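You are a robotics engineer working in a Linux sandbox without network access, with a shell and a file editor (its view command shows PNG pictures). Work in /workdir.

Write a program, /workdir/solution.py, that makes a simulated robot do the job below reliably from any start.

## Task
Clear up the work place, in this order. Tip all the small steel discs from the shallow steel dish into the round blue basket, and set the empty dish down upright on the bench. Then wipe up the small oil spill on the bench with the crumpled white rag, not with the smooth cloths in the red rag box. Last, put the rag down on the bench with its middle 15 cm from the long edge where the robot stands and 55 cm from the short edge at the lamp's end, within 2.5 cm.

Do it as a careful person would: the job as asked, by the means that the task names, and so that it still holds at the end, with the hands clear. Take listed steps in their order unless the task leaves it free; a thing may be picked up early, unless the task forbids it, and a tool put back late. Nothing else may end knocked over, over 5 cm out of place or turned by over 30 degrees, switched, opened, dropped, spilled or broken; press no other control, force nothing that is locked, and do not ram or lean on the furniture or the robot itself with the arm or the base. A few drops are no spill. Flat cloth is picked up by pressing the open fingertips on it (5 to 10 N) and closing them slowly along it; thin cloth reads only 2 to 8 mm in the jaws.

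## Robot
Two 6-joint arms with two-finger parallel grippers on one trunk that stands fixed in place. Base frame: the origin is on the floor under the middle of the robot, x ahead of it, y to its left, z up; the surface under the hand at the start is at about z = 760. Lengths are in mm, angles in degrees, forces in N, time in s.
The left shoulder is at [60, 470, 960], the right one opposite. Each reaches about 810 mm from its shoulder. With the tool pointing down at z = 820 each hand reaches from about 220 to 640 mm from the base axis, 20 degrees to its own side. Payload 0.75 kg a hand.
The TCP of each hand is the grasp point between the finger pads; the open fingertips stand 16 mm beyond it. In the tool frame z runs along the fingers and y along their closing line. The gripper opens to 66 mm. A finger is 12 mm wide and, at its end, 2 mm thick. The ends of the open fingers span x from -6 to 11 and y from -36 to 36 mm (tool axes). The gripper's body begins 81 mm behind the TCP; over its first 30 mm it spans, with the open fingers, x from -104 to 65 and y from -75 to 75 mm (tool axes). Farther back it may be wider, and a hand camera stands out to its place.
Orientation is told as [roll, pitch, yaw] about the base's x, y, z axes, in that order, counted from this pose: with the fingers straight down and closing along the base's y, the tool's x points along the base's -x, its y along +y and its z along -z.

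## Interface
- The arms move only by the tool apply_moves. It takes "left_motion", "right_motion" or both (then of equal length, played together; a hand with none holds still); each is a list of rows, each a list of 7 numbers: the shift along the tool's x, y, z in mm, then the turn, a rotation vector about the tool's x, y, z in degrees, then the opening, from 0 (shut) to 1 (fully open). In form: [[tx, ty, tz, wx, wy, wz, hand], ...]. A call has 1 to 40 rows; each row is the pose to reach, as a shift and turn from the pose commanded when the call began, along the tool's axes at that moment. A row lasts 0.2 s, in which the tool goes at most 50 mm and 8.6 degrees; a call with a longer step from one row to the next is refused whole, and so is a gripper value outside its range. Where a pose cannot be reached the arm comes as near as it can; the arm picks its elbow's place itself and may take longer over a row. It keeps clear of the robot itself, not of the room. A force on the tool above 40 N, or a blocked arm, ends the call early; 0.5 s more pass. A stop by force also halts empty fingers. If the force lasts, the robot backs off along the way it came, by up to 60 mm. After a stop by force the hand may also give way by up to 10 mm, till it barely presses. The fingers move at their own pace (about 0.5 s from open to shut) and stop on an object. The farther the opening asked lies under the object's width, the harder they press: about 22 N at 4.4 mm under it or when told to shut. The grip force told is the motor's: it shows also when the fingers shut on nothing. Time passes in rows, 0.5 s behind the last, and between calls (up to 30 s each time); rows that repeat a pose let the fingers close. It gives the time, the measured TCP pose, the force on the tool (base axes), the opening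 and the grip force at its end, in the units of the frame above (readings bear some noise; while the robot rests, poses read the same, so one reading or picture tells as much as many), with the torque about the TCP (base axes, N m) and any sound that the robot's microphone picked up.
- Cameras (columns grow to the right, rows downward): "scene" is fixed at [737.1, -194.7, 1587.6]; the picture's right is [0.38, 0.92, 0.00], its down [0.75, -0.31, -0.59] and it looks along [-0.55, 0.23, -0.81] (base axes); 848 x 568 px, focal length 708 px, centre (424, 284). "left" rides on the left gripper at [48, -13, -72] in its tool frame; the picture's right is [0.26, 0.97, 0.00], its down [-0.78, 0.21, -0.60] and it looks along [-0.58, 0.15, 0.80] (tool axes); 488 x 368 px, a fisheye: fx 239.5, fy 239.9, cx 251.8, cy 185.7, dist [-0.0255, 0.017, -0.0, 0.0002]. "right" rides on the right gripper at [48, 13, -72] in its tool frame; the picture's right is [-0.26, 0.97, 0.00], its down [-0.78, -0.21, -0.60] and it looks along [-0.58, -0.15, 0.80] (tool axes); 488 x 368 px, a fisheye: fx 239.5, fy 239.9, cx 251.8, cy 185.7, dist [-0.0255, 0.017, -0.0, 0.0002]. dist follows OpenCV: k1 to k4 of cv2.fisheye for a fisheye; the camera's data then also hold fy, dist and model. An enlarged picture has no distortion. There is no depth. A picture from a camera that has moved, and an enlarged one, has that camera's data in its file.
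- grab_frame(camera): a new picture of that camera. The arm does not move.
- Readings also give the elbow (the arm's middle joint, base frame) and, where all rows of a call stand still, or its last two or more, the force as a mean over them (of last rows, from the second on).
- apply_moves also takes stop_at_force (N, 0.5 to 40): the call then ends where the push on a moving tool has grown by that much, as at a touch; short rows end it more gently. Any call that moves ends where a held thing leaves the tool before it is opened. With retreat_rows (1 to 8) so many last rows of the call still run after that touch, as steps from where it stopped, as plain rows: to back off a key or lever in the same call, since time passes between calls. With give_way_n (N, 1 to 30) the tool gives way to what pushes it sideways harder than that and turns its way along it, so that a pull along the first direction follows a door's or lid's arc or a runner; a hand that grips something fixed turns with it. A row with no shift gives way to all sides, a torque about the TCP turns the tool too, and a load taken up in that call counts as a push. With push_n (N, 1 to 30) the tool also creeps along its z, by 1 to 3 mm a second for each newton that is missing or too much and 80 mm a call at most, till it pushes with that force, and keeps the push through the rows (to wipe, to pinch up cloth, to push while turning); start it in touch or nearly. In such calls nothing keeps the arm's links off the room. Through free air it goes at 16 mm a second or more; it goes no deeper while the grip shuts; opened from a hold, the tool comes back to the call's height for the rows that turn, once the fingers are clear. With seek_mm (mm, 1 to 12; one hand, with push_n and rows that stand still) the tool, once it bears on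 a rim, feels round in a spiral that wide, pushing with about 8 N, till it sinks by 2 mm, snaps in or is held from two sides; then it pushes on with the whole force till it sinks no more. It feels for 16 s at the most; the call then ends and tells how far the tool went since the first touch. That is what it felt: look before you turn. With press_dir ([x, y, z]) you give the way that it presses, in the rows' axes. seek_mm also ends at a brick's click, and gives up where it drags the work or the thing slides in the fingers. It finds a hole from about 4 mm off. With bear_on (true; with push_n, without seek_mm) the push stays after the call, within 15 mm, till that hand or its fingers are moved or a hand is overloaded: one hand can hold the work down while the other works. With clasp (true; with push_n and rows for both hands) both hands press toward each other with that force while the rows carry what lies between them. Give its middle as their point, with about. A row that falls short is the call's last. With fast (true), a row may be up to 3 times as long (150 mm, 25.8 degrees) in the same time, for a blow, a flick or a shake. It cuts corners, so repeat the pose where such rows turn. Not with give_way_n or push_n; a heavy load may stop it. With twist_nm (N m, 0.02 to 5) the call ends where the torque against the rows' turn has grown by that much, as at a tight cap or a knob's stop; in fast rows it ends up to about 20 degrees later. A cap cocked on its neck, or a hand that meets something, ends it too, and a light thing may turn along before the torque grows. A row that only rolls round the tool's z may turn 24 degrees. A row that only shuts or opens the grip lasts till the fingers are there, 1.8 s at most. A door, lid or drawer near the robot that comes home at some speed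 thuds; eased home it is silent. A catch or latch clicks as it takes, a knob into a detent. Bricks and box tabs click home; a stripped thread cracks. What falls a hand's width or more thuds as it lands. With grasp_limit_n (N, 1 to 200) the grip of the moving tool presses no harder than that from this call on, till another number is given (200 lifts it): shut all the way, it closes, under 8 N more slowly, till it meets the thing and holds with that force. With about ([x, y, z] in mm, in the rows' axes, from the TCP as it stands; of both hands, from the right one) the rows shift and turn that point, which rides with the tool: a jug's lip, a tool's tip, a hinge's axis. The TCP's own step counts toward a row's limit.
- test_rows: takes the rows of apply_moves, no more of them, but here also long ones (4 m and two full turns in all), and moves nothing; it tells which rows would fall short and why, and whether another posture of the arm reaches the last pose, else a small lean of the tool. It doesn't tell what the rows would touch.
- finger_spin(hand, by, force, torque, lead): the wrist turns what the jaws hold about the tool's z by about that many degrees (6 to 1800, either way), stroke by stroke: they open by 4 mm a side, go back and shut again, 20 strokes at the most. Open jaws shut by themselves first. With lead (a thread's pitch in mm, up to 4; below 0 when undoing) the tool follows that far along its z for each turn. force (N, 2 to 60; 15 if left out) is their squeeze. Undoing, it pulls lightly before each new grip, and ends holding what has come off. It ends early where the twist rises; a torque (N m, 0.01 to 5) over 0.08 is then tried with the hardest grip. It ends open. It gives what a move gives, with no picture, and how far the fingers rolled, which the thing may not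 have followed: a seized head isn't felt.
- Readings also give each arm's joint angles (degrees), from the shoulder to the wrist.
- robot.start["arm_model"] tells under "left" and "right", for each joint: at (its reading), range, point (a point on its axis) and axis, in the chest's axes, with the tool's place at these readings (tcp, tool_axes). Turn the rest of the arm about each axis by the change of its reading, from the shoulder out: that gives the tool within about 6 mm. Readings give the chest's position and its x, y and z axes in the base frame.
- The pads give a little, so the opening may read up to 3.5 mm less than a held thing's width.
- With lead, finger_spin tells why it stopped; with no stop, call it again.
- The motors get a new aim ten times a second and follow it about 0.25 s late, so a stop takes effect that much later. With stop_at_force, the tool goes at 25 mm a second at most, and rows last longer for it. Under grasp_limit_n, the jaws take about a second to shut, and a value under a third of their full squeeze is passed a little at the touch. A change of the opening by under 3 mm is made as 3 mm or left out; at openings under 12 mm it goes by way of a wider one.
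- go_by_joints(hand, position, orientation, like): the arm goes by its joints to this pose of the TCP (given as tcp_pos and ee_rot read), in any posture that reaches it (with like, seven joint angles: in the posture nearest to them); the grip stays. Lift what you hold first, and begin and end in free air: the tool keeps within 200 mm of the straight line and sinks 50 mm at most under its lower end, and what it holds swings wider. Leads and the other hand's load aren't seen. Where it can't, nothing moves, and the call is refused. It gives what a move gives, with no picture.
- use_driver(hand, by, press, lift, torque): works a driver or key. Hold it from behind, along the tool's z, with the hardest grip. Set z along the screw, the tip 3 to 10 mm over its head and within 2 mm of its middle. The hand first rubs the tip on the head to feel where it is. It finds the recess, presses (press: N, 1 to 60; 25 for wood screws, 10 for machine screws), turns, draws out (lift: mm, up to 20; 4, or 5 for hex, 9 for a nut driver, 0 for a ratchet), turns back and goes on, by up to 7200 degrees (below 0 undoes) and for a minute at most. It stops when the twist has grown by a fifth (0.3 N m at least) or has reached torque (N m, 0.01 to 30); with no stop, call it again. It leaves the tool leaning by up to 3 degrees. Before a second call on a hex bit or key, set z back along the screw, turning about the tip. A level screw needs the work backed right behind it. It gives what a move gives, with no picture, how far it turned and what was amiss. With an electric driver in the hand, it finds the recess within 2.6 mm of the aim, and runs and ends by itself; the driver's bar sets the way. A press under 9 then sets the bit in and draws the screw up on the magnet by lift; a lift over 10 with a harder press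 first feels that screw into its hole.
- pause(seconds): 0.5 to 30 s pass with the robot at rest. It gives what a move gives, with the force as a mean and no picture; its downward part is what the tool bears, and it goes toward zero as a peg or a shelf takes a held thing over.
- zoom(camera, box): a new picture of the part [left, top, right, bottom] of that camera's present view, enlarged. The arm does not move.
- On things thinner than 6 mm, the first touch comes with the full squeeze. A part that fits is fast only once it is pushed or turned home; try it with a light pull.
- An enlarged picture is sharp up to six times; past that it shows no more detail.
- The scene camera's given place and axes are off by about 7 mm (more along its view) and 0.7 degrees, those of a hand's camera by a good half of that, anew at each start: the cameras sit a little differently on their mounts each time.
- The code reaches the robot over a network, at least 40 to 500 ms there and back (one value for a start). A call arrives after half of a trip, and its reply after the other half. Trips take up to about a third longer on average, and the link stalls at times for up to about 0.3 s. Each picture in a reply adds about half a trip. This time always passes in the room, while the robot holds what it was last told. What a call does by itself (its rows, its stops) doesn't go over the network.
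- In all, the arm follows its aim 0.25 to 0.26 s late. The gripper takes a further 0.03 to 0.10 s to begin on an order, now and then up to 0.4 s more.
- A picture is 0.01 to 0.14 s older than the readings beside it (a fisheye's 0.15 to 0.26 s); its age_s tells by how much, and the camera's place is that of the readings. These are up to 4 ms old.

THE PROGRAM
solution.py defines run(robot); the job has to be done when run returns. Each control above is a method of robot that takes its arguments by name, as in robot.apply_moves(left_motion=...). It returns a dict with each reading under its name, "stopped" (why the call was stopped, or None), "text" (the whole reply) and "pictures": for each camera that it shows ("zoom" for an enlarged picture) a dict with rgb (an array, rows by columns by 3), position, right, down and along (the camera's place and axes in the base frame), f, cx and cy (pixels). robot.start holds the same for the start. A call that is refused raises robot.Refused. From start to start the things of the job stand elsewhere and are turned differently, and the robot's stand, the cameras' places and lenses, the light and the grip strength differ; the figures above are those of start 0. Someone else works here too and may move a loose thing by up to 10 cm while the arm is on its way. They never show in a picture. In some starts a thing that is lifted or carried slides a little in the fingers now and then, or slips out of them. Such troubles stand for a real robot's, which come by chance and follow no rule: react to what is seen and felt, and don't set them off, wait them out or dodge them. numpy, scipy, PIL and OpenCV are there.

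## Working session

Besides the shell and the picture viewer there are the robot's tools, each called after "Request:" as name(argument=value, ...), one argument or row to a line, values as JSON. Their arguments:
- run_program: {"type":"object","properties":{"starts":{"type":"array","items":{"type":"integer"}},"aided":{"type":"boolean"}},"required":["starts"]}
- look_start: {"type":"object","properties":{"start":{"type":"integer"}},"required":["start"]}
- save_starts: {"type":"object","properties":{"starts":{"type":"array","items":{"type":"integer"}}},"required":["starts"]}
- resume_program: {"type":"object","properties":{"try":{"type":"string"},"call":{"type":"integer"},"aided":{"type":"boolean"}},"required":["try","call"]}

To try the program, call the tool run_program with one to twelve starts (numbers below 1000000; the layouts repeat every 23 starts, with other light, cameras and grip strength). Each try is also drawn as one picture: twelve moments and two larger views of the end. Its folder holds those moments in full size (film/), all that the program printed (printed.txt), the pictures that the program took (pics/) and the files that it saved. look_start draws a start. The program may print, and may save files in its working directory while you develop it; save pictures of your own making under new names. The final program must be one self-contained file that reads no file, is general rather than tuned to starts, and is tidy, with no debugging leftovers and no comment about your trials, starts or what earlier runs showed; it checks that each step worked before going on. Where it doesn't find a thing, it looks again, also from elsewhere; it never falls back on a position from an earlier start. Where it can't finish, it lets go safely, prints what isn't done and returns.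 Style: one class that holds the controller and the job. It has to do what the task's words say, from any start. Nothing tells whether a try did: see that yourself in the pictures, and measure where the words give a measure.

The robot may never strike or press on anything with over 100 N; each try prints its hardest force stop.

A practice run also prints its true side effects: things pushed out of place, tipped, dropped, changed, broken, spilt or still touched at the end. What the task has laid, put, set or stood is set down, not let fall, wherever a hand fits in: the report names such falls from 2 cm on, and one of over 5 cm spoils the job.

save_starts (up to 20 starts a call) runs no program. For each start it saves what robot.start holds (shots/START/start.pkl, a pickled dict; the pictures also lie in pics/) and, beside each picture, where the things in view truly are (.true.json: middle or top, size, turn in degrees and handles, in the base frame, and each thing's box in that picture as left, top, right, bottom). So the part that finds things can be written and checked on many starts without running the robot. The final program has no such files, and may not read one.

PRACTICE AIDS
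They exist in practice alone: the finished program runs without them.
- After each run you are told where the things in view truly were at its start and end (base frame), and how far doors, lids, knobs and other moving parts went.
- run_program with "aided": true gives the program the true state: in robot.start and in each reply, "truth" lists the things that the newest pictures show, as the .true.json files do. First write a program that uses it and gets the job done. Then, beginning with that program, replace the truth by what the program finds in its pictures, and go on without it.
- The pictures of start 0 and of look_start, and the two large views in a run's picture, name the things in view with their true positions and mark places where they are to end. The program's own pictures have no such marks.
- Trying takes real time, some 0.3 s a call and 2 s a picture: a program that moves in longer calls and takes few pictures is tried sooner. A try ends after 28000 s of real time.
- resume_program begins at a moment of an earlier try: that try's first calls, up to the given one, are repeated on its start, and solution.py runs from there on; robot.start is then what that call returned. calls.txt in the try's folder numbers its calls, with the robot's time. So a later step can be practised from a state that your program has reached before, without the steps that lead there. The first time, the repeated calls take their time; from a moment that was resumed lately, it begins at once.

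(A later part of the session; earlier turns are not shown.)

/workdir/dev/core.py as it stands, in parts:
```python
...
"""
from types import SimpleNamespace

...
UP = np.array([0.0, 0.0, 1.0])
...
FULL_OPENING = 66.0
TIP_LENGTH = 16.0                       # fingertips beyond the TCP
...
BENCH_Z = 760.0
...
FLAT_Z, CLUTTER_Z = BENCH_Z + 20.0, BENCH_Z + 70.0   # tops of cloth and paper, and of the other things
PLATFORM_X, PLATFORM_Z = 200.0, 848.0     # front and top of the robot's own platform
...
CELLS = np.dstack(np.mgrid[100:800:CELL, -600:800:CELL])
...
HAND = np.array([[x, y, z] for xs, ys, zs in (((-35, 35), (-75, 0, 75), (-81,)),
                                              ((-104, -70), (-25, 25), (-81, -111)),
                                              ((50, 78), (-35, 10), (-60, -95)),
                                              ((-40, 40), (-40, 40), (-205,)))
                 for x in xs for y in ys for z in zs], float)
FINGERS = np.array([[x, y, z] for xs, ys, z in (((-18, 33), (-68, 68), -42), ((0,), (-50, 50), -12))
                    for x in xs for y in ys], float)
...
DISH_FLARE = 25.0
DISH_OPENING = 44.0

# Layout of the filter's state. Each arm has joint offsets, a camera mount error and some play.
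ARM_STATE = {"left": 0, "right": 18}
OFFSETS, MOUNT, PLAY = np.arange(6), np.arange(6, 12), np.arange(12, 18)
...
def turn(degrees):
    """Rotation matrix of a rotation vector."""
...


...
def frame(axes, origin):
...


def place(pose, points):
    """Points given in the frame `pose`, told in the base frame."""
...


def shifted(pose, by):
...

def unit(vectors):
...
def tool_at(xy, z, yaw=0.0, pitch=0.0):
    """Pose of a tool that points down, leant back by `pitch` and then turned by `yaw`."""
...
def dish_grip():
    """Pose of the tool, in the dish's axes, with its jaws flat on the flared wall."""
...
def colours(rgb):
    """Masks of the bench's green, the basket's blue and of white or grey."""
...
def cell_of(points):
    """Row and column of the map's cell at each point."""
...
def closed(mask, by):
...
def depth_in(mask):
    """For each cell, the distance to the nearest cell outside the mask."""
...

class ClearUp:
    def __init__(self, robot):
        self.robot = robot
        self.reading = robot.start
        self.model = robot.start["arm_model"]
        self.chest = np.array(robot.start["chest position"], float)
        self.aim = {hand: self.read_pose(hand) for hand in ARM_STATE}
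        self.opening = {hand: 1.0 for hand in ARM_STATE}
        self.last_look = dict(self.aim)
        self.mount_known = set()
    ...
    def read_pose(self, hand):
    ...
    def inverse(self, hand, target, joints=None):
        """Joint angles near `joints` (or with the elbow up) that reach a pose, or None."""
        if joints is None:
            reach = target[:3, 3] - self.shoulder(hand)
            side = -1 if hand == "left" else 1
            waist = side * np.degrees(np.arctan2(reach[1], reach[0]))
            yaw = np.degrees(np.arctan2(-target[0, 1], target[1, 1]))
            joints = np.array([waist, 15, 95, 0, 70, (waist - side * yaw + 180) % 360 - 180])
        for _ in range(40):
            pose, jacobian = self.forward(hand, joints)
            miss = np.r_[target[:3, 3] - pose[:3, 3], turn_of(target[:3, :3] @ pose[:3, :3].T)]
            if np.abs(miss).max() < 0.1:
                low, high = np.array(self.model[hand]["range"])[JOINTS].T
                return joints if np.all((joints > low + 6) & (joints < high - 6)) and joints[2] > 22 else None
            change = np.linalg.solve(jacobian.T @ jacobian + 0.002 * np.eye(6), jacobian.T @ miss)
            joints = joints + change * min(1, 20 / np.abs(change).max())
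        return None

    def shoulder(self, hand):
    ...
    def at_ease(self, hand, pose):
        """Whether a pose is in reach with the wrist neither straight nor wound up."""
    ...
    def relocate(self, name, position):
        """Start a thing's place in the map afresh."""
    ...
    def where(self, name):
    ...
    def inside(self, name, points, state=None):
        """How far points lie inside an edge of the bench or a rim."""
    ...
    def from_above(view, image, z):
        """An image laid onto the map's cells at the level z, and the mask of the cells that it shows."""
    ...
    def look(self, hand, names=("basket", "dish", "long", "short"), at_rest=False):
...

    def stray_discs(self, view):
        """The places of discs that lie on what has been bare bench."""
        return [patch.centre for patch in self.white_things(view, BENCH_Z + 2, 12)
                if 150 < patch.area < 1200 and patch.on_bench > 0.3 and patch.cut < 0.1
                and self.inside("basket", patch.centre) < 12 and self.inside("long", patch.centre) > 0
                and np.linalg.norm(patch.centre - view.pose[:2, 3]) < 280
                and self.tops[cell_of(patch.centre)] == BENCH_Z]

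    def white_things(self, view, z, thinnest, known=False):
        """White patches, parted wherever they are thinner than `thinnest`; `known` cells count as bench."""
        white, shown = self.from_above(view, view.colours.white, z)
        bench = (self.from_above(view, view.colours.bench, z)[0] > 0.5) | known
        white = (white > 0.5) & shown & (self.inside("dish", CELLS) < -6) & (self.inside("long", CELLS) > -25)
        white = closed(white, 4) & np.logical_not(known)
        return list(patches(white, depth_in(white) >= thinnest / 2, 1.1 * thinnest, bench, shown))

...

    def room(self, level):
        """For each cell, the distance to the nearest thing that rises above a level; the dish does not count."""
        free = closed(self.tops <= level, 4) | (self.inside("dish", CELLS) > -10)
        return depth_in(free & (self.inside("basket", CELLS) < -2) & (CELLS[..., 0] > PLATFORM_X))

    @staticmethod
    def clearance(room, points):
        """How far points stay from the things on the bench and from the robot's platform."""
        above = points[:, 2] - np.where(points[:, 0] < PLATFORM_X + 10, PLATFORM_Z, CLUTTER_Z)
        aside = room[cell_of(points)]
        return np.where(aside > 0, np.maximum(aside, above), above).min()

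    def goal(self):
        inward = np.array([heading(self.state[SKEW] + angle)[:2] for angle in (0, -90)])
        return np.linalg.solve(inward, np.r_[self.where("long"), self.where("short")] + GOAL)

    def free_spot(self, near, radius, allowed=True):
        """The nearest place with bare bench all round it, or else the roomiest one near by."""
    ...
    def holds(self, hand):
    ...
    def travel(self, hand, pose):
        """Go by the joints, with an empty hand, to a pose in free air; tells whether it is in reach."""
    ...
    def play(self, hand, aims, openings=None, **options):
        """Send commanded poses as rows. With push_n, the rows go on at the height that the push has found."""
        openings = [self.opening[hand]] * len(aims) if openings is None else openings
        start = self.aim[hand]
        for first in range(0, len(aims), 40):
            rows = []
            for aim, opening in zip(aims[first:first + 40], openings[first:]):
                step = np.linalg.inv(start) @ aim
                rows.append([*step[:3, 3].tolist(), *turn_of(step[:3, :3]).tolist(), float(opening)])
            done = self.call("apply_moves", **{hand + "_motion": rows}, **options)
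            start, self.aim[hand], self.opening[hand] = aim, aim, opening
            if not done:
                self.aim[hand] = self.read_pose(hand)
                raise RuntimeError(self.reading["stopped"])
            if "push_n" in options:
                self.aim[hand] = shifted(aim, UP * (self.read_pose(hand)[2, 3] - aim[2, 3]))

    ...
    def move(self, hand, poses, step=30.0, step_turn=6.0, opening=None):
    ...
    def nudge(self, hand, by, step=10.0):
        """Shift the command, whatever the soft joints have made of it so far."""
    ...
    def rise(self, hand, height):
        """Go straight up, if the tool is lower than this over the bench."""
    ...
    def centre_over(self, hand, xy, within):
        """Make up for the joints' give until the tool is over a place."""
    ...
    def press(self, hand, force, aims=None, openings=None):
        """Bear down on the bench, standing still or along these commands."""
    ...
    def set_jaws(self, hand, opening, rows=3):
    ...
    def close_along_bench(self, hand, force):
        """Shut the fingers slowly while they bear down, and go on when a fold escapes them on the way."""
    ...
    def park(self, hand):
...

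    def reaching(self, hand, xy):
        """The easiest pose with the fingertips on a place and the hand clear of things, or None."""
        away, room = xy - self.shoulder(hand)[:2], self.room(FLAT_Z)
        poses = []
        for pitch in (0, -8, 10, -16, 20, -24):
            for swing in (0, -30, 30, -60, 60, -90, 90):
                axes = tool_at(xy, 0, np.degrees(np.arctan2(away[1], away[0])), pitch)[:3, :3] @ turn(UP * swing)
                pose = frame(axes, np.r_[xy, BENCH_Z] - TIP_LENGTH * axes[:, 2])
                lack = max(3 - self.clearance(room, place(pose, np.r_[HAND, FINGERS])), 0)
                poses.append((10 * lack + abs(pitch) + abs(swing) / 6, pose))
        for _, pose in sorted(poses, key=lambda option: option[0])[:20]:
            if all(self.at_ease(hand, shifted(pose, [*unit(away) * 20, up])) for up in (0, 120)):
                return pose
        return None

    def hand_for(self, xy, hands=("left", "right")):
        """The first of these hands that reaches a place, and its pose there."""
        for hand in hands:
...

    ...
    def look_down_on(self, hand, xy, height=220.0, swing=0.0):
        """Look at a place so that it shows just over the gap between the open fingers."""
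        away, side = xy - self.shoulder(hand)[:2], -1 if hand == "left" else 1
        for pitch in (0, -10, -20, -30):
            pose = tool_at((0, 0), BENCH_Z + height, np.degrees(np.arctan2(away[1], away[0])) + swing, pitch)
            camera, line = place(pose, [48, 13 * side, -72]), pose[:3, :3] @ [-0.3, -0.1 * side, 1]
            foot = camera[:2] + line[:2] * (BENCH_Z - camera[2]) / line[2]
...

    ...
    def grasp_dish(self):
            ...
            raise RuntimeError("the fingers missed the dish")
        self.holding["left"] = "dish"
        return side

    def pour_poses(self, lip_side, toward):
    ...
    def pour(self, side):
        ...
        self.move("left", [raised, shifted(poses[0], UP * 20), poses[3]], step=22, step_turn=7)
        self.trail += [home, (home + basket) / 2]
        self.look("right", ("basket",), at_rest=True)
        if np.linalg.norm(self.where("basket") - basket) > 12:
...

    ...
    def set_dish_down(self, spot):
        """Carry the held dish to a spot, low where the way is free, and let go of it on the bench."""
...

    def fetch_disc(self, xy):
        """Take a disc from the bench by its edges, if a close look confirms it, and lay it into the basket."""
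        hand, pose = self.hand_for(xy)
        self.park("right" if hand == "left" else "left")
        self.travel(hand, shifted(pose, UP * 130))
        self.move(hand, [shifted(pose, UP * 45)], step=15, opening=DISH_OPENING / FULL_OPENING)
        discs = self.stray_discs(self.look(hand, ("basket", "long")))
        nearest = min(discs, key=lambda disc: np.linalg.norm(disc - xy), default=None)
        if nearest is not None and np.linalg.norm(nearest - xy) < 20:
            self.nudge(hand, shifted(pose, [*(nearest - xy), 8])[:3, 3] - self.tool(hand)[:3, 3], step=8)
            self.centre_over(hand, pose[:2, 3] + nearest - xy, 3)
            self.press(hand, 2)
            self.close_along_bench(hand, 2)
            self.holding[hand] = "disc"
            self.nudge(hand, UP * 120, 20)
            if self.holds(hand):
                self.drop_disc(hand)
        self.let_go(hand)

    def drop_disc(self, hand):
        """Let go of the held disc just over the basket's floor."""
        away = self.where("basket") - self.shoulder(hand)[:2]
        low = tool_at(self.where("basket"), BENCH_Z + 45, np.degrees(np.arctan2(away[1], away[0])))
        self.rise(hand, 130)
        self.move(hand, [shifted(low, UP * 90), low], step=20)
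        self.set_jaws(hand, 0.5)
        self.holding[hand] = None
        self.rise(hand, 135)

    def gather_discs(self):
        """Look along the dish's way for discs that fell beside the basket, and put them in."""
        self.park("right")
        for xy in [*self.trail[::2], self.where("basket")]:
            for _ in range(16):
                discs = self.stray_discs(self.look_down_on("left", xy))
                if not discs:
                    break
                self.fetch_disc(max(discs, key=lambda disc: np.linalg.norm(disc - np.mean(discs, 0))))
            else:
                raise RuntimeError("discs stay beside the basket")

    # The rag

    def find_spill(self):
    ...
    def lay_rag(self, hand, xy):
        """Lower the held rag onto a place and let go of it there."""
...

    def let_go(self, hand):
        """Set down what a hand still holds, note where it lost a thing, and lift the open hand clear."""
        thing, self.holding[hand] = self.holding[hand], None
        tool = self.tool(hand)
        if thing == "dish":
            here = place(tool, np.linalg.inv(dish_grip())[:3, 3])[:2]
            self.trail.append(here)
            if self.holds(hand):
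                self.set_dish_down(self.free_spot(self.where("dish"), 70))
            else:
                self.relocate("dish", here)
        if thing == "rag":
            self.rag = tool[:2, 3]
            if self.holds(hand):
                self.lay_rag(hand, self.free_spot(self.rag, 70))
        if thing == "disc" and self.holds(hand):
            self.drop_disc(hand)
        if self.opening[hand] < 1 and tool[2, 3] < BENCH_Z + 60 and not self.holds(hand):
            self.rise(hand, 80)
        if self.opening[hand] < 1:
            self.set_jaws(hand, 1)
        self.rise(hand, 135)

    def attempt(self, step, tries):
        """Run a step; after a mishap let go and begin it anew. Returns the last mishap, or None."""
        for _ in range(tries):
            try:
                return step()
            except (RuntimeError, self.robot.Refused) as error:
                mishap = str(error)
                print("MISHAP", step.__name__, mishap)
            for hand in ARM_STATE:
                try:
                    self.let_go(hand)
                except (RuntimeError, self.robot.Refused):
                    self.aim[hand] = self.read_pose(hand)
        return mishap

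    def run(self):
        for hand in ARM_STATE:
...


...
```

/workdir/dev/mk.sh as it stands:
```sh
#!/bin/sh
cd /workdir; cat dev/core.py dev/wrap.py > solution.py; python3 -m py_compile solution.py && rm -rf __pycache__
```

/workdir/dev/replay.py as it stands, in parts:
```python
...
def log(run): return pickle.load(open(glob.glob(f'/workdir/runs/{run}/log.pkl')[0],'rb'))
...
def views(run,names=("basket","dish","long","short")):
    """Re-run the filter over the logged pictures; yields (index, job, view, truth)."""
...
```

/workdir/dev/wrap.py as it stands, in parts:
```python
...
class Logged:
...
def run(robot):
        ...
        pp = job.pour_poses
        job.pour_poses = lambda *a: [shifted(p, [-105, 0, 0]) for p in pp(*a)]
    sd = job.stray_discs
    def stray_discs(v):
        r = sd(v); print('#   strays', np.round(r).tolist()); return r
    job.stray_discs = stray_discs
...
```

```bash
cd /workdir && grep -v "pic#" runs/016_start28/log.txt | sed -n '22,130p' | cut -c1-150; grep strays runs/016_start30/log.txt;  python3 dev/sheet.py 016_start28 3 368 50:110; ls runs/016_start30/pics/*.png | tail -3
```

```text
#37  59.0 [ 205] travel<look_down_on      l true [401.9 424.8 919.4] read [396.2, 426.0, 919.4] F [16. -1. -0.] w 65.9 0.0  
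#40  62.4 [ 215] travel<park              r true [ 303.1 -328.2 1042.9] read [301.6, -333.1, 1041.2] F [11.  7.  3.] w 65.9 0.1  
#41  64.1 [ 218] travel<look_down_on      l true [280.7 230.8 966. ] read [275.7, 235.0, 964.4] F [  0.   1. -10.] w 65.9 0.0  
#   strays [[367.0, 98.0]]
#44  66.6 [ 225] travel<park              r true [ 302.  -328.4 1042.9] read [300.7, -334.1, 1041.2] F [9. 6. 2.] w 65.9 0.0  
#45  68.1 [ 228] travel<fetch_disc        l true [364.  103.4 899.6] read [362.7, 111.3, 901.7] F [-11.  14.  -1.] w 65.9 0.0  
#46  70.0 [ 232] fetch_disc<gather_discs  l true [367.6  99.  819.5] read [367.5, 107.4, 821.9] F [ 4. -3.  5.] w 44.2 0.1  
#   strays [[368.0, 96.0]]
#49  73.2 [ 241] nudge<fetch_disc         l true [367.1  98.8 783.8] read [367.9, 106.8, 786.8] F [-2.  3.  6.] w 44.2 0.0  
#50  75.0 [ 246] press<fetch_disc         l true [366.9  98.2 778.9] read [367.9, 106.3, 781.9] F [-2.  3.  6.] w 44.2 0.3  
#51  78.1 [ 254] press<close_along_bench  l true [366.4  97.9 775.4] read [367.4, 105.9, 778.4] F [-5.  7.  8.] w 17.9 31.3  
#52  80.0 [ 259] nudge<fetch_disc         l true [365.7 101.7 872.4] read [365.0, 109.0, 875.1] F [-1.  2. -8.] w 0.6 32.2  
#53  81.6 [ 262] set_jaws<let_go          l true [365.6 101.5 874.5] read [364.9, 108.8, 877.2] F [ 4. -3. -6.] w 65.9 0.0  
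#54  83.1 [ 266] travel<look_down_on      l true [282.5 224.8 970.7] read [277.1, 229.3, 971.2] F [ 10. -12.   0.] w 65.9 0.0  
#   strays []
#57  87.0 [ 275] travel<look_down_on      l true [405.5  59.2 971.8] read [406.2, 64.0, 978.4] F [-21.  22.  -9.] w 65.9 0.0  
#   strays [[329.0, 48.0], [356.0, 61.0]]
#60  89.6 [ 283] travel<park              r true [ 300.3 -331.5 1044.4] read [298.3, -333.9, 1041.9] F [5. 1. 0.] w 65.9 0.0  
#61  91.0 [ 285] travel<fetch_disc        l true [328.7  52.  883.5] read [333.3, 55.7, 888.4] F [ 14. -19.  -0.] w 65.9 0.2  
#62  92.8 [ 289] fetch_disc<gather_discs  l true [328.8  49.9 819.2] read [334.2, 54.1, 824.4] F [ 2. -4.  5.] w 43.8 0.1  
#   strays [[329.0, 42.0]]
#65  96.0 [ 298] nudge<fetch_disc         l true [328.7  44.8 782.5] read [332.9, 51.4, 787.6] F [-3.  6.  4.] w 43.8 0.1  
#66  96.9 [ 300] nudge<centre_over        l true [328.1  43.2 779.8] read [332.4, 49.7, 785.0] F [-11.  16.   2.] w 43.8 0.1  
#67  98.8 [ 304] press<fetch_disc         l true [327.9  42.5 773.7] read [332.3, 49.0, 779.0] F [-7. 10.  6.] w 43.8 0.2  
#68 102.4 [ 314] press<close_along_bench  l true [328.9  42.2 773.8] read [333.2, 48.7, 779.0] F [-6. 10.  6.] w 18.6 29.3  
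#69 104.3 [ 318] nudge<fetch_disc         l true [327.2  43.7 870.2] read [330.2, 49.8, 874.8] F [-2.  3. -8.] w 18.6 29.2  
#70 107.1 [ 326] drop_disc<fetch_disc     l true [444.3  35.2 803.5] read [449.6, 41.2, 809.3] F [ 4. -6.  5.] w 18.6 29.4  
#71 108.8 [ 329] set_jaws<drop_disc       l true [443.1  35.4 798.4] read [448.4, 41.3, 804.4] F [ 7. -8.  3.] w 32.6 0.0  
#72 110.4 [ 332] nudge<rise               l true [441.5  38.8 860.4] read [446.8, 44.3, 866.4] F [-2.  2. -8.] w 32.6 0.1  
#73 111.9 [ 335] set_jaws<let_go          l true [442.4  39.3 862.7] read [447.7, 44.8, 868.7] F [-6.  7. -7.] w 65.6 0.1  
#74 113.1 [ 338] travel<look_down_on      l true [407.7  56.4 954.2] read [411.0, 62.3, 959.2] F [ 22. -23.   4.] w 65.6 0.1  
#   strays [[356.0, 59.0]]
#77 115.6 [ 344] travel<park              r true [ 299.8 -331.1 1045.5] read [297.7, -332.4, 1042.9] F [1. 0. 2.] w 65.9 0.1  
#78 117.0 [ 347] travel<fetch_disc        l true [356.6  62.5 882.9] read [360.3, 67.4, 887.4] F [ 16. -19.  -1.] w 65.6 0.0  
#79 119.0 [ 350] fetch_disc<gather_discs  l true [356.8  60.5 818.8] read [361.2, 66.0, 823.6] F [ 3. -4.  5.] w 43.5 0.0  
#   strays [[338.0, 80.0], [359.0, 54.0]]
#82 122.2 [ 359] nudge<fetch_disc         l true [357.7  57.2 782. ] read [361.2, 64.7, 787.1] F [-5.  8.  5.] w 43.8 0.2  
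#83 123.1 [ 362] nudge<centre_over        l true [358.3  54.8 779.7] read [361.9, 62.3, 784.8] F [-13.  17.   3.] w 43.8 0.4  
#84 124.9 [ 368] press<fetch_disc         l true [358.3  54.6 774.9] read [362.0, 62.1, 780.1] F [-7. 10.  6.] w 43.8 0.2  
#85 128.4 [ 382] press<close_along_bench  l true [358.3  53.7 773.8] read [362.1, 61.2, 779.0] F [-7.  9.  7.] w 18.9 32.9  
#86 130.2 [ 387] nudge<fetch_disc         l true [358.5  56.7 869.9] read [360.8, 63.7, 874.4] F [-2.  2. -8.] w 18.9 33.3  
#87 132.9 [ 395] drop_disc<fetch_disc     l true [445.7  34.3 803.9] read [451.0, 40.9, 809.7] F [ 3. -2.  5.] w 18.6 32.7  heard: thud
#88 134.6 [ 399] set_jaws<drop_disc       l true [444.9  35.5 796.6] read [450.1, 42.1, 802.4] F [ 11. -10.   3.] w 32.6 0.0  
#89 136.1 [ 402] nudge<rise               l true [444.1  36.9 865.7] read [449.6, 43.0, 871.6] F [-10.  10.  -7.] w 32.6 0.1  
#90 137.8 [ 405] set_jaws<let_go          l true [444.2  36.8 867.6] read [449.7, 42.9, 873.5] F [-4.  4. -4.] w 65.6 0.0  
#91 139.0 [ 408] travel<look_down_on      l true [407.3  56.8 954.8] read [410.5, 63.4, 959.6] F [ 22. -24.   6.] w 65.6 0.1  
#   strays [[377.0, 58.0]]
#94 141.6 [ 414] travel<park              r true [ 299.6 -329.9 1045.8] read [297.6, -331.2, 1043.1] F [ 1.  0. -0.] w 65.9 0.1  
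#95 142.9 [ 417] travel<fetch_disc        l true [376.2  61.2 881.8] read [376.9, 69.2, 885.9] F [ 17. -20.  -1.] w 65.6 0.0  
#96 144.7 [ 422] fetch_disc<gather_discs  l true [376.3  59.5 819. ] read [377.6, 68.1, 823.4] F [ 4. -3.  5.] w 43.8 0.0  
#   strays [[338.0, 80.0], [377.0, 56.0]]
#99 147.9 [ 432] nudge<fetch_disc         l true [371.2  53.6 787.2] read [372.9, 62.8, 791.9] F [-9.  9. 10.] w 43.8 1.3  
#100 148.8 [ 438] nudge<centre_over        l true [373.1  52.8 785.7] read [374.9, 62.0, 790.5] F [-20.  17.   9.] w 43.8 1.4  
#101 149.7 [ 443] nudge<centre_over        l true [374.1  52.9 785.6] read [375.8, 62.0, 790.4] F [-22.  16.   9.] w 43.8 1.0  
#102 150.5 [ 451] nudge<centre_over        l true [378.9  56.2 785.4] read [380.5, 65.4, 790.2] F [-15.  10.   7.] w 44.2 1.4  
#103 152.4 [ 462] press<fetch_disc         l true [379.7  56.5 785.3] read [381.3, 65.7, 790.1] F [-19.  14.   7.] w 44.2 1.0  
#104 156.0 [ 490] press<close_along_bench  l true [387.   62.2 775.4] read [388.5, 71.5, 780.2] F [-3.  1.  8.] w 0.0 25.2  
#105 157.9 [ 495] nudge<fetch_disc         l true [386.7  65.4 868.9] read [387.1, 74.1, 873.1] F [-2.  2. -8.] w 0.0 25.7  
#106 159.9 [ 499] set_jaws<let_go          l true [387.6  64.8 872.4] read [388.0, 73.5, 876.6] F [ 4. -6. -5.] w 65.9 0.1  
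#107 161.2 [ 501] travel<look_down_on      l true [402.7  56.7 968.4] read [403.7, 65.2, 972.5] F [-17.  19.  -8.] w 65.9 0.0  
#   strays [[377.0, 56.0]]
#110 163.7 [ 508] travel<park              r true [ 299.6 -329.9 1045.6] read [297.6, -331.2, 1042.9] F [1. 0. 0.] w 65.9 0.1  
#111 165.0 [ 510] travel<fetch_disc        l true [376.2  60.3 882.4] read [376.1, 69.4, 886.7] F [ 18. -20.  -1.] w 65.9 0.1  
#112 167.0 [ 514] fetch_disc<gather_discs  l true [376.6  57.6 818.5] read [377.3, 67.2, 823.1] F [ 4. -6.  5.] w 44.2 0.2  
#   strays [[339.0, 79.0], [377.0, 55.0]]
#115 170.2 [ 521] nudge<fetch_disc         l true [376.8  56.  784.9] read [378.0, 65.9, 789.7] F [1. 0. 5.] w 44.2 0.0  
#116 172.1 [ 526] press<fetch_disc         l true [376.6  55.5 775.4] read [378.0, 65.4, 780.3] F [1. 0. 5.] w 44.2 0.0  
#117 176.5 [ 536] press<close_along_bench  l true [376.4  54.9 773.7] read [377.8, 64.8, 778.7] F [-2.  1.  8.] w 18.6 33.0  
#118 178.4 [ 541] nudge<fetch_disc         l true [374.1  59.6 868.7] read [374.1, 68.9, 873.1] F [-2.  2. -7.] w 18.6 32.2  
MISHAP gather_discs the left arm cannot reach that far
#119 179.3 [ 543] travel<park              r true [ 299.6 -329.9 1045.6] read [297.6, -331.2, 1042.9] F [0. 0. 0.] w 65.9 0.0  
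#120 180.1 [ 544] nudge<rise               l true [374.1  59.7 878.9] read [374.1, 69.0, 883.2] F [-2.  2. -9.] w 18.6 32.8  
#121 181.9 [ 548] travel<look_down_on      l true [281.8 226.5 970.7] read [274.2, 233.1, 970.2] F [ 10. -11.   3.] w 18.6 32.9  
#   strays []
#124 185.4 [ 559] travel<look_down_on      l true [417.9  69.2 972. ] read [417.2, 78.4, 976.1] F [-16.  18.  -6.] w 18.6 33.4  
#   strays []
#127 188.8 [ 568] travel<park              l true [ 302.9  327.7 1043.8] read [292.9, 329.3, 1042.2] F [11. -7.  4.] w 18.6 33.6  
#128 189.6 [ 570] travel<park              r true [ 299.6 -329.8 1045.8] read [297.6, -331.2, 1043.0] F [ 2. -0.  1.] w 65.9 0.1  
#   strays []
#   strays []
7
runs/016_start30/pics/048_left.png
runs/016_start30/pics/054_left.png
runs/016_start30/pics/057_left.png
```

View /workdir/dev/t.png

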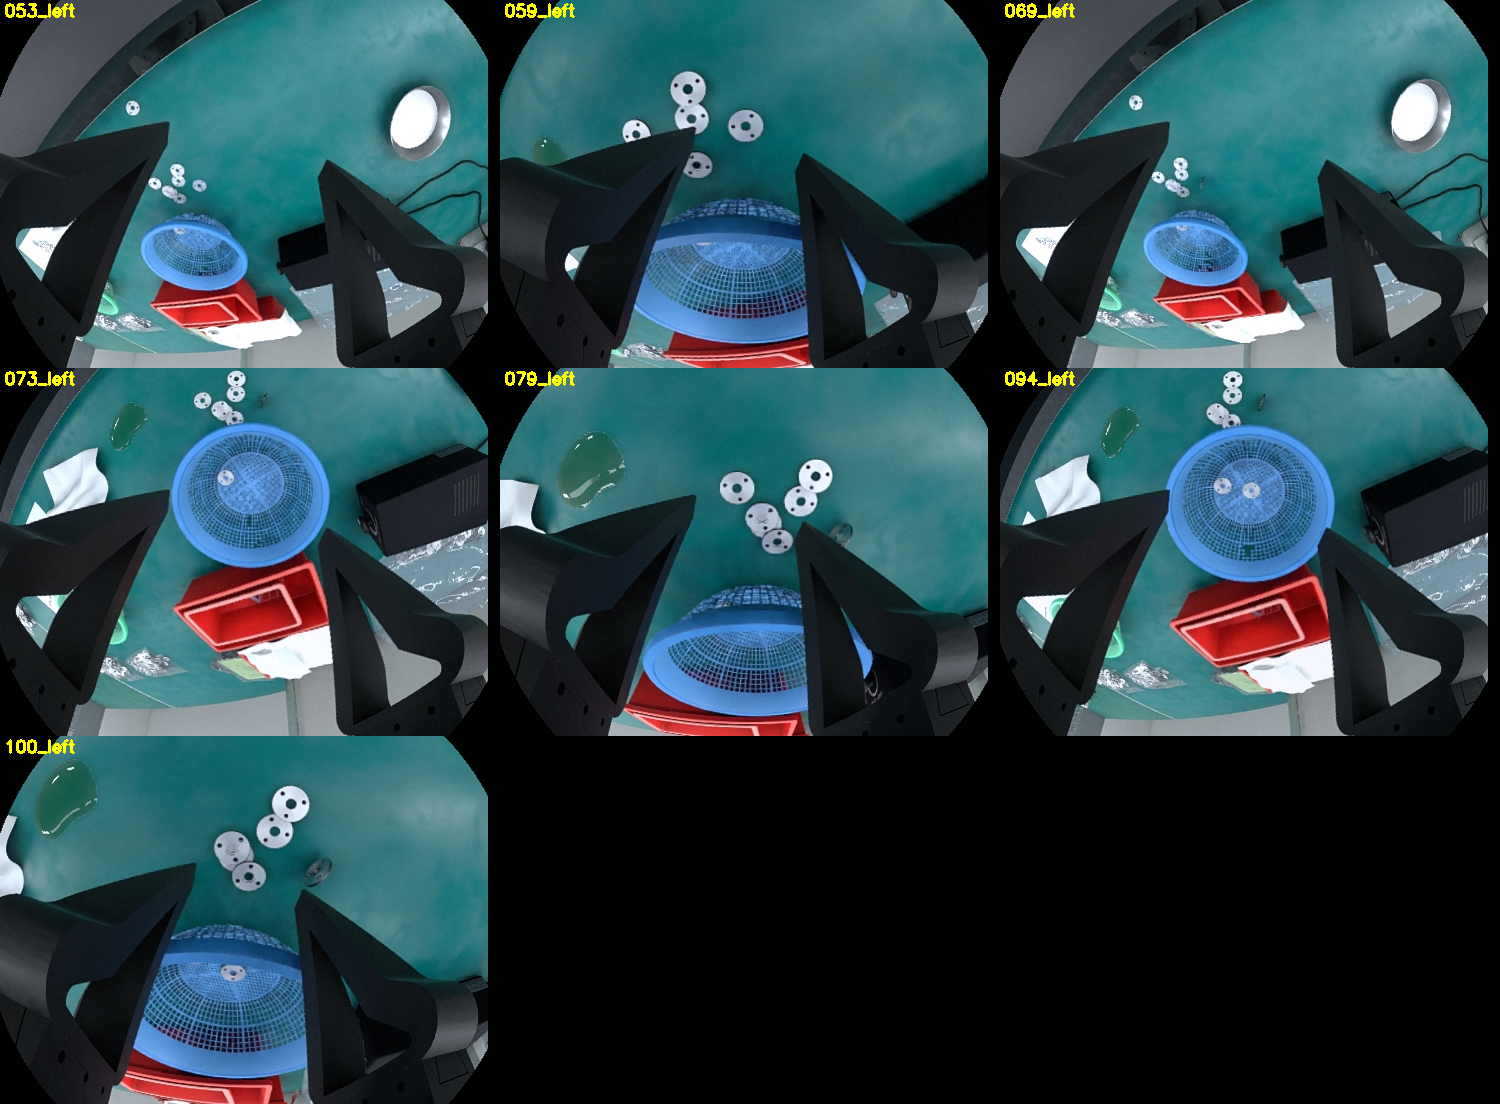

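```bash
cd /workdir/dev && cat > t_d.py <<'E'
from replay import *
import sys
ims=[]
for run,idx in (('016_start30',(43,46)),('016_start28',(43,48,59,64))):
  L=log(run)
  for i,j,v,T in views(run):
    if i==37 or i==39: j.relocate('dish',[420,425])
    if i not in idx and i-1 not in idx and i+1 not in idx: continue
    print(run,i,[(p.centre.round().tolist(),int(p.area),float(round(p.on_bench,2)),float(round(p.cut,2)),float(j.tops[cell_of(p.centre)])) for p in j.white_things(v,BENCH_Z+2,12) if p.area<4000 and abs(p.centre[1]-60)<100 and p.centre[0]<420])
    rgb,sh=j.from_above(v,v.rgb,BENCH_Z+2); w=j.from_above(v,v.colours.white,BENCH_Z+2)[0]; b=j.from_above(v,v.colours.bench,BENCH_Z+2)[0]
    sl=np.s_[50:170,290:370]
    a=np.vstack([rgb[sl][...,::-1],np.dstack([w[sl]*255,b[sl]*160,sh[sl]*60])]).astype(np.uint8)
    ims.append(cv2.resize(a,None,fx=3,fy=3,interpolation=cv2.INTER_NEAREST))
cv2.imwrite('t.png',np.hstack(ims))
E
python3 t_d.py
```

```text
016_start30 42 [([276.0, 55.0], 200, 0.59, 0.41, 760.0), ([353.0, 59.0], 1872, 0.92, 0.0, 760.0)]
016_start30 45 [([275.0, 51.0], 212, 0.6, 0.4, 760.0), ([344.0, 61.0], 1344, 0.72, 0.0, 760.0)]
016_start28 43 [([338.0, 80.0], 580, 0.63, 0.28, 760.0), ([361.0, 55.0], 584, 0.64, 0.26, 760.0), ([367.0, 98.0], 232, 1.0, 0.0, 760.0)]
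016_start28 48 [([336.0, 83.0], 424, 0.79, 0.21, 760.0), ([368.0, 96.0], 272, 1.0, 0.0, 760.0)]
016_start28 59 [([329.0, 47.0], 284, 0.86, 0.0, 760.0), ([337.0, 86.0], 564, 0.7, 0.22, 760.0), ([356.0, 60.0], 636, 0.58, 0.0, 760.0)]
016_start28 64 [([330.0, 41.0], 320, 0.85, 0.01, 760.0), ([337.0, 80.0], 608, 0.75, 0.13, 760.0), ([358.0, 53.0], 620, 0.58, 0.23, 760.0)]
```

View /workdir/dev/t.png

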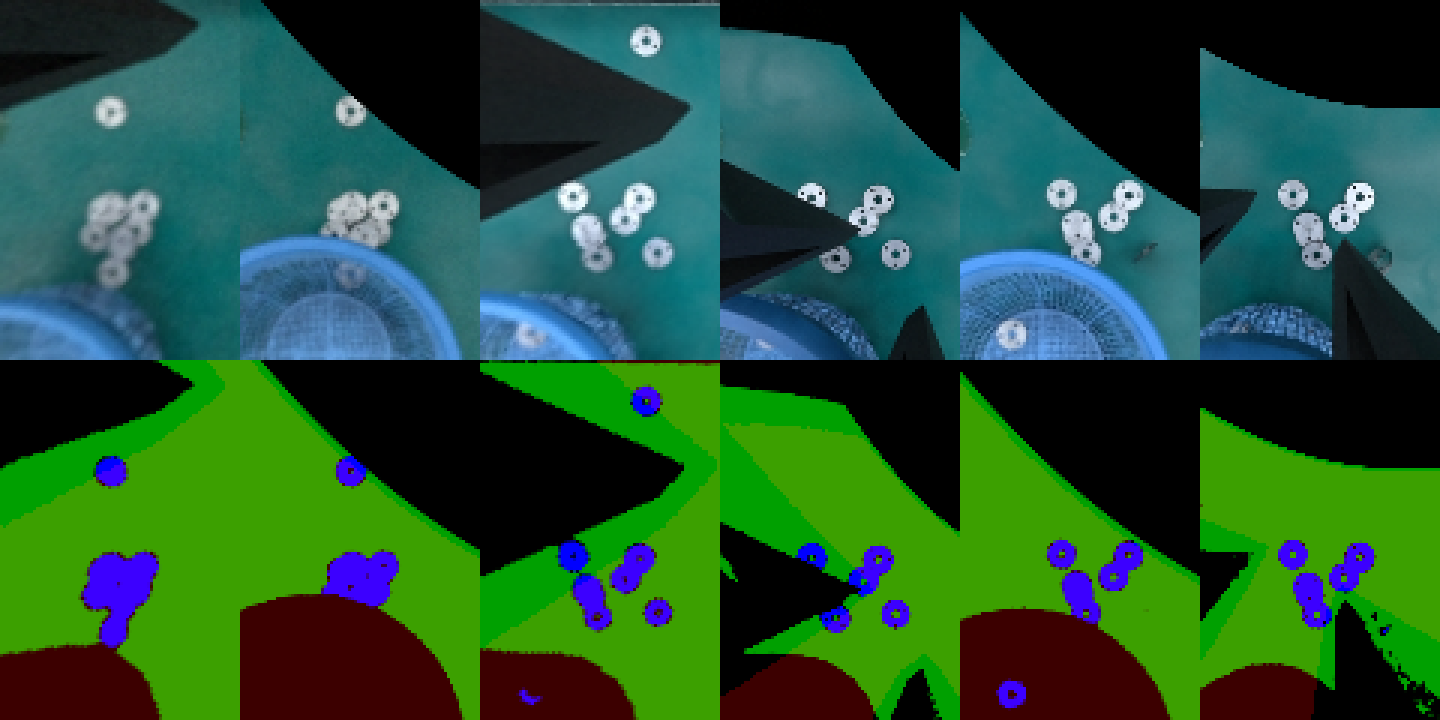

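```bash
cd /workdir/dev && python3 - <<'E'
s=open('core.py').read()
def rep(a,b,n=1):
    global s
    assert s.count(a)>=1,a
    assert n is None or s.count(a)==n,(a,s.count(a))
    s=s.replace(a,b)
def swap(first,nxt,new):
    global s
    a=s.index(first); b=s.index(nxt,a); s=s[:a]+new+s[b:]
rep('''class ClearUp:
''','''def outermost_disc(points):
    """The middle of the disc that lies most by itself among these cells."""
    apart = np.linalg.norm(points[:, None] - points, axis=2)
    return points[np.argmax(np.sum((apart < DISC_RADIUS) - 0.2 * (apart < 2 * DISC_RADIUS), axis=1))]


class ClearUp:
''')
rep('''DISH_OPENING = 44.0
''','''DISH_OPENING = 44.0
DISC_RADIUS = 10.0
DISC_OPENING = 36.0
''')
swap('    def stray_discs(self','    def white_things(','''    def stray_discs(self, view):
        """Patches of one or some discs on what has been bare bench."""
        return [patch for patch in self.white_things(view, BENCH_Z + 2, 12)
                if 120 < patch.area < 4000 and patch.on_bench > 0.4 and self.inside("basket", patch.centre) < 25
                and self.inside("long", patch.centre) > 0 and np.linalg.norm(patch.centre - view.pose[:2, 3]) < 280
                and np.mean(self.tops[cell_of(patch.points)] == BENCH_Z) > 0.8]

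''')
swap('    def room(self','    def goal(self','''    def room(self, level):
        """For each cell, how far it lies outside all things that rise above a level; the dish does not count."""
        free = closed(self.tops <= level, 4) | (self.inside("dish", CELLS) > -10)
        free &= (self.inside("basket", CELLS) < -2) & (CELLS[..., 0] > PLATFORM_X)
        return depth_in(free) - depth_in(~free)

    @staticmethod
    def clearance(room, points):
        """How far points stay from the things on the bench and from the robot's platform."""
        above = points[:, 2] - np.where(points[:, 0] < PLATFORM_X + 10, PLATFORM_Z, CLUTTER_Z)
        return np.maximum(room[cell_of(points)], above).min()

''')
swap('    def reaching(self','    def hand_for(self','''    def facing(self, hand, xy, height, pitch, swing=0.0):
        """Pose of a tool over a place, turned by `swing` from facing away from its shoulder."""
        away = xy - self.shoulder(hand)[:2]
        return tool_at(xy, BENCH_Z + height, np.degrees(np.arctan2(away[1], away[0])) + swing, pitch)

    def reaching(self, hand, xy):
        """The easiest pose with the fingertips on a place and the hand clear of things, or None."""
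        outward, room = unit(xy - self.shoulder(hand)[:2]), self.room(FLAT_Z)
        poses = []
        for pitch in (0, -8, 10, -16, 20, -24):
            for swing in (0, -30, 30, -60, 60, -90, 90):
                axes = self.facing(hand, xy, 0, pitch)[:3, :3] @ turn(UP * swing)
                pose = frame(axes, np.r_[xy, BENCH_Z] - TIP_LENGTH * axes[:, 2])
                lack = max(3 - self.clearance(room, place(pose, np.r_[HAND, FINGERS])), 0)
                poses.append((10 * lack + abs(pitch) + abs(swing) / 6, pose))
        for _, pose in sorted(poses, key=lambda option: option[0])[:20]:
            if all(self.at_ease(hand, shifted(pose, [*outward * 20, up])) for up in (0, 120)):
                return pose
        return None

''')
rep('''        away, side = xy - self.shoulder(hand)[:2], -1 if hand == "left" else 1
        for pitch in (0, -10, -20, -30):
            pose = tool_at((0, 0), BENCH_Z + height, np.degrees(np.arctan2(away[1], away[0])) + swing, pitch)
''','''        side = -1 if hand == "left" else 1
        for pitch in (0, -10, -20, -30):
            pose = self.facing(hand, xy, height, pitch, swing)
''')
rep('''        self.holding["left"] = "dish"
''','''        self.holding["left"] = "dish"
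        self.tops[self.inside("dish", CELLS) > -10] = BENCH_Z
''')
swap('    def fetch_disc(self','    # The rag\n','''    def fetch_disc(self, xy):
        """Go for one of the discs that a close look shows round a place; tells whether there was one."""
        hand, pose = self.hand_for(xy)
        self.park("right" if hand == "left" else "left")
        self.travel(hand, shifted(pose, UP * 130))
        self.move(hand, [shifted(pose, UP * 75)], step=15)
        found = [patch for patch in self.stray_discs(self.look(hand, ("basket", "long")))
                 if np.linalg.norm(patch.centre - xy) < 50 and patch.cut < 0.3]
        if not found:
            return False
        pose = self.hand_for(outermost_disc(found[0].points), [hand])[1]
        hover = pose @ frame(np.eye(3), [0, 0, -70])
        self.move(hand, [hover, shifted(pose, UP * 8)], step=10, opening=DISC_OPENING / FULL_OPENING)
        self.centre_over(hand, pose[:2, 3], 3)
        self.press(hand, 4)
        self.holding[hand] = "disc"
        self.close_along_bench(hand, 4)
        self.nudge(hand, hover[:3, 3] - pose[:3, 3], 15)
        self.let_go(hand)
        return True

    def lay_disc_in(self, hand):
        """Let go of the held disc just over the basket's floor."""
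        poses = [self.facing(hand, self.where("basket"), 42, pitch) for pitch in (0, -8, -16, -24)]
        low = next((pose for pose in poses if self.at_ease(hand, shifted(pose, UP * 100))), poses[-1])
        self.rise(hand, 135)
        self.move(hand, [shifted(low, UP * 90), low], step=20)
        self.set_jaws(hand, DISC_OPENING / FULL_OPENING)
        self.rise(hand, 135)

    def gather_discs(self):
        """Look along the dish's way and round the basket for discs that fell beside it, and put them in."""
        self.park("right")
        for xy in [*self.trail, self.where("basket") + [-110, -20], self.where("basket")]:
            for patch in self.stray_discs(self.look_down_on("left", xy)):
                if all(self.fetch_disc(patch.centre) for _ in range(14)):
                    raise RuntimeError("discs stay beside the basket")

''')
rep('''        self.trail += [home, (home + basket) / 2]
''','''        self.trail.append(home)
''')
swap('    def let_go(self','    def run(self):','''    def let_go(self, hand):
        """Set down what a hand still holds, note where it lost a thing, and lift the open hand clear."""
        thing, self.holding[hand] = self.holding[hand], None
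        tool = self.tool(hand)
        if thing == "dish":
            self.trail.append(place(tool, np.linalg.inv(dish_grip())[:3, 3])[:2])
            if self.holds(hand):
                self.set_dish_down(self.free_spot(self.where("dish"), 70))
            else:
                self.relocate("dish", self.trail[-1])
        elif thing == "rag":
            self.rag = tool[:2, 3]
            if self.holds(hand):
                self.lay_rag(hand, self.free_spot(self.rag, 70))
        elif thing == "disc" and self.holds(hand):
            self.lay_disc_in(hand)
        elif self.holds(hand):
            for _ in range(3):
                self.press(hand, 2)
            self.set_jaws(hand, DISH_OPENING / FULL_OPENING)
        self.rise(hand, 135)
        if self.opening[hand] < 1:
            self.set_jaws(hand, 1, 1)

    def attempt(self, step, tries):
        """Run a step; after a mishap let go and begin it anew. Returns the last mishap, or None."""
        for _ in range(tries):
            try:
                return step()
            except (RuntimeError, self.robot.Refused) as error:
                mishap = str(error)
                print("MISHAP", step.__name__, mishap)
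            for hand in [*ARM_STATE] * 2:
                with suppress(RuntimeError, self.robot.Refused):
                    self.let_go(hand)
        return mishap

''')
rep('''from types import''','''from contextlib import suppress
from types import''')
rep('''            start, self.aim[hand], self.opening[hand] = aim, aim, opening
            if not done:
                self.aim[hand] = self.read_pose(hand)
                raise''','''            start, self.aim[hand], self.opening[hand] = aim, aim, opening
            if not done:
                self.aim[hand] = self.read_pose(hand)
                if self.reading[hand + "_width"] > 30:
                    self.opening[hand] = min(self.reading[hand + "_width"] / FULL_OPENING, 0.98)
                raise''')
open('core.py','w').write(s)
w=open('wrap.py').read()
w=w.replace("np.round(r).tolist()","[(p.centre.round().tolist(), int(p.area)) for p in r]").replace("[-105, 0, 0]","[-135, 0, 0]")
open('wrap.py','w').write(w)
E
sh mk.sh
```

```text
(no output)
```

Request:
run_program(
  starts=[28,30],
  aided=true,
)

```text
start 28: the program ran to its end; ended at 384 s after 248 calls; force stops 0; side effects: blue basket tipped; blue basket was pushed out of place; picture: runs/017_start28/film.png
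truly, at the start (base frame, mm): steel sample dish middle [319.0, 213.0, 772.0], turned 59.0 degrees; blue basket middle [445.0, 40.0, 793.0], turned -90.0 degrees; sample disc middle [325.0, 223.0, 765.0], turned 155.0 degrees; sample disc middle [307.0, 213.0, 765.0], turned 156.0 degrees; sample disc middle [325.0, 202.0, 765.0], turned 121.0 degrees; sample disc middle [336.0, 241.0, 765.0], turned 93.0 degrees; sample disc middle [308.0, 244.0, 765.0], turned 65.0 degrees; sample disc middle [288.0, 223.0, 765.0], turned 105.0 degrees; sample disc middle [292.0, 195.0, 765.0], turned 108.0 degrees; sample disc middle [316.0, 181.0, 765.0], turned 64.0 degrees; sample disc middle [342.0, 190.0, 765.0], turned 65.0 degrees; sample disc middle [351.0, 217.0, 765.0], turned 179.0 degrees; white rag middle [313.0, -197.0, 768.0], its own corners [[227.0, -219.0, 760.0], [348.0, -282.0, 760.0], [387.0, -169.0, 764.0], [282.0, -105.0, 760.0]], 76% lying open; dimmer dial middle [557.0, 136.0, 797.0], turned to 0.0 degrees (shut 0.0, open 270.0); lamp dimmer middle [582.0, 244.0, 794.0], turned -5.0 degrees; passed disc middle [450.0, -310.0, 770.0], turned -61.0 degrees
truly, at the end (base frame, mm): blue basket middle [492.0, -25.0, 813.0], turned -101.0 degrees; sample disc middle [482.0, -30.0, 771.0], turned 58.0 degrees; sample disc middle [482.0, 0.0, 774.0], turned -58.0 degrees; sample disc middle [486.0, -10.0, 772.0], turned -133.0 degrees; sample disc middle [498.0, -23.0, 780.0], turned -32.0 degrees; sample disc middle [478.0, -7.0, 771.0], turned -101.0 degrees; sample disc middle [428.0, 112.0, 770.0], turned -150.0 degrees; sample disc middle [487.0, -48.0, 774.0], turned -40.0 degrees; white rag middle [313.0, -197.0, 768.0], its own corners [[227.0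, -219.0, 760.0], [348.0, -282.0, 760.0], [387.0, -169.0, 764.0], [282.0, -105.0, 760.0]], 76% lying open; steel disc middle [316.0, -377.0, 764.0], turned -14.0 degrees; steel disc middle [320.0, -369.0, 761.0], turned -67.0 degrees; steel disc middle [336.0, -377.0, 764.0], turned 27.0 degrees; steel disc middle [313.0, -390.0, 763.0], turned -11.0 degrees; steel disc middle [303.0, -384.0, 761.0], turned -59.0 degrees; steel disc middle [346.0, -364.0, 761.0], turned -9.0 degrees; steel disc middle [330.0, -395.0, 763.0], turned -37.0 degrees
truly, parts that move: dimmer dial turns from 0 (shut) to 270 (open) degrees: 0 at the start, 0 to 0 on the way, 0 at the end
MISHAP gather_discs stopped in row 3 (left hand): the held thing left the tool; the commanded pose is now the measured one
MISHAP gather_discs stopped in row 9 (left hand): the held thing left the tool; the commanded pose is now the measured one
 real 717 s

start 30: the program ran to its end; ended at 456 s after 244 calls; force stops 0; side effects: sample disc on the floor; picture: runs/017_start30/film.png
truly, at the start (base frame, mm): steel sample dish middle [265.0, 200.0, 772.0], turned 116.0 degrees; blue basket middle [445.0, 40.0, 793.0], turned -90.0 degrees; sample disc middle [260.0, 211.0, 765.0], turned -147.0 degrees; sample disc middle [258.0, 190.0, 765.0], turned -147.0 degrees; sample disc middle [277.0, 199.0, 765.0], turned 178.0 degrees; sample disc middle [251.0, 229.0, 765.0], turned 151.0 degrees; sample disc middle [233.0, 207.0, 765.0], turned 123.0 degrees; sample disc middle [240.0, 179.0, 765.0], turned 162.0 degrees; sample disc middle [265.0, 167.0, 765.0], turned 165.0 degrees; sample disc middle [291.0, 180.0, 765.0], turned 122.0 degrees; sample disc middle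 [297.0, 208.0, 765.0], turned 122.0 degrees; sample disc middle [279.0, 229.0, 765.0], turned -124.0 degrees; white rag middle [313.0, -197.0, 768.0], its own corners [[227.0, -219.0, 760.0], [348.0, -282.0, 760.0], [387.0, -169.0, 764.0], [282.0, -105.0, 760.0]], 76% lying open; lamp dimmer middle [582.0, 244.0, 794.0], turned -5.0 degrees; dimmer dial middle [557.0, 136.0, 797.0], turned to 0.0 degrees (shut 0.0, open 270.0); small red box middle [594.0, -72.0, 798.0], turned -98.0 degrees
truly, at the end (base frame, mm): steel sample dish middle [423.0, 428.0, 772.0], turned 111.0 degrees; blue basket middle [445.0, 40.0, 793.0], turned -90.0 degrees; sample disc middle [423.0, 32.0, 766.0], turned -31.0 degrees; sample disc middle [456.0, 22.0, 765.0], turned -115.0 degrees; sample disc middle [437.0, 44.0, 765.0], turned 83.0 degrees; sample disc middle [442.0, 38.0, 773.0], turned -54.0 degrees; sample disc middle [456.0, 361.0, 770.0], turned 60.0 degrees; sample disc middle [441.0, 40.0, 771.0], turned -138.0 degrees; white rag middle [313.0, -197.0, 768.0], its own corners [[227.0, -219.0, 760.0], [348.0, -282.0, 760.0], [387.0, -169.0, 764.0], [282.0, -105.0, 760.0]], 76% lying open; steel disc middle [316.0, -377.0, 764.0], turned -14.0 degrees; steel disc middle [336.0, -377.0, 764.0], turned 27.0 degrees; steel disc middle [320.0, -369.0, 761.0], turned -67.0 degrees; steel disc middle [313.0, -390.0, 763.0], turned -11.0 degrees; steel disc middle [346.0, -364.0, 761.0], turned -9.0 degrees; steel disc middle [303.0, -384.0, 761.0], turned -59.0 degrees; steel disc middle [330.0, -395.0, 763.0], turned -37.0 degrees
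truly, parts that move: dimmer dial turns from 0 (shut) to 270 (open) degrees: 0 at the start, 0 to 0 on the way, 0 at the end
MISHAP gather_discs stopped in row 2 (left hand): the held thing left the tool; the commanded pose is now the measured one
MISHAP gather_discs stopped in row 4 (left hand): the held thing left the tool; the commanded pose is now the measured one
 real 719 s
```

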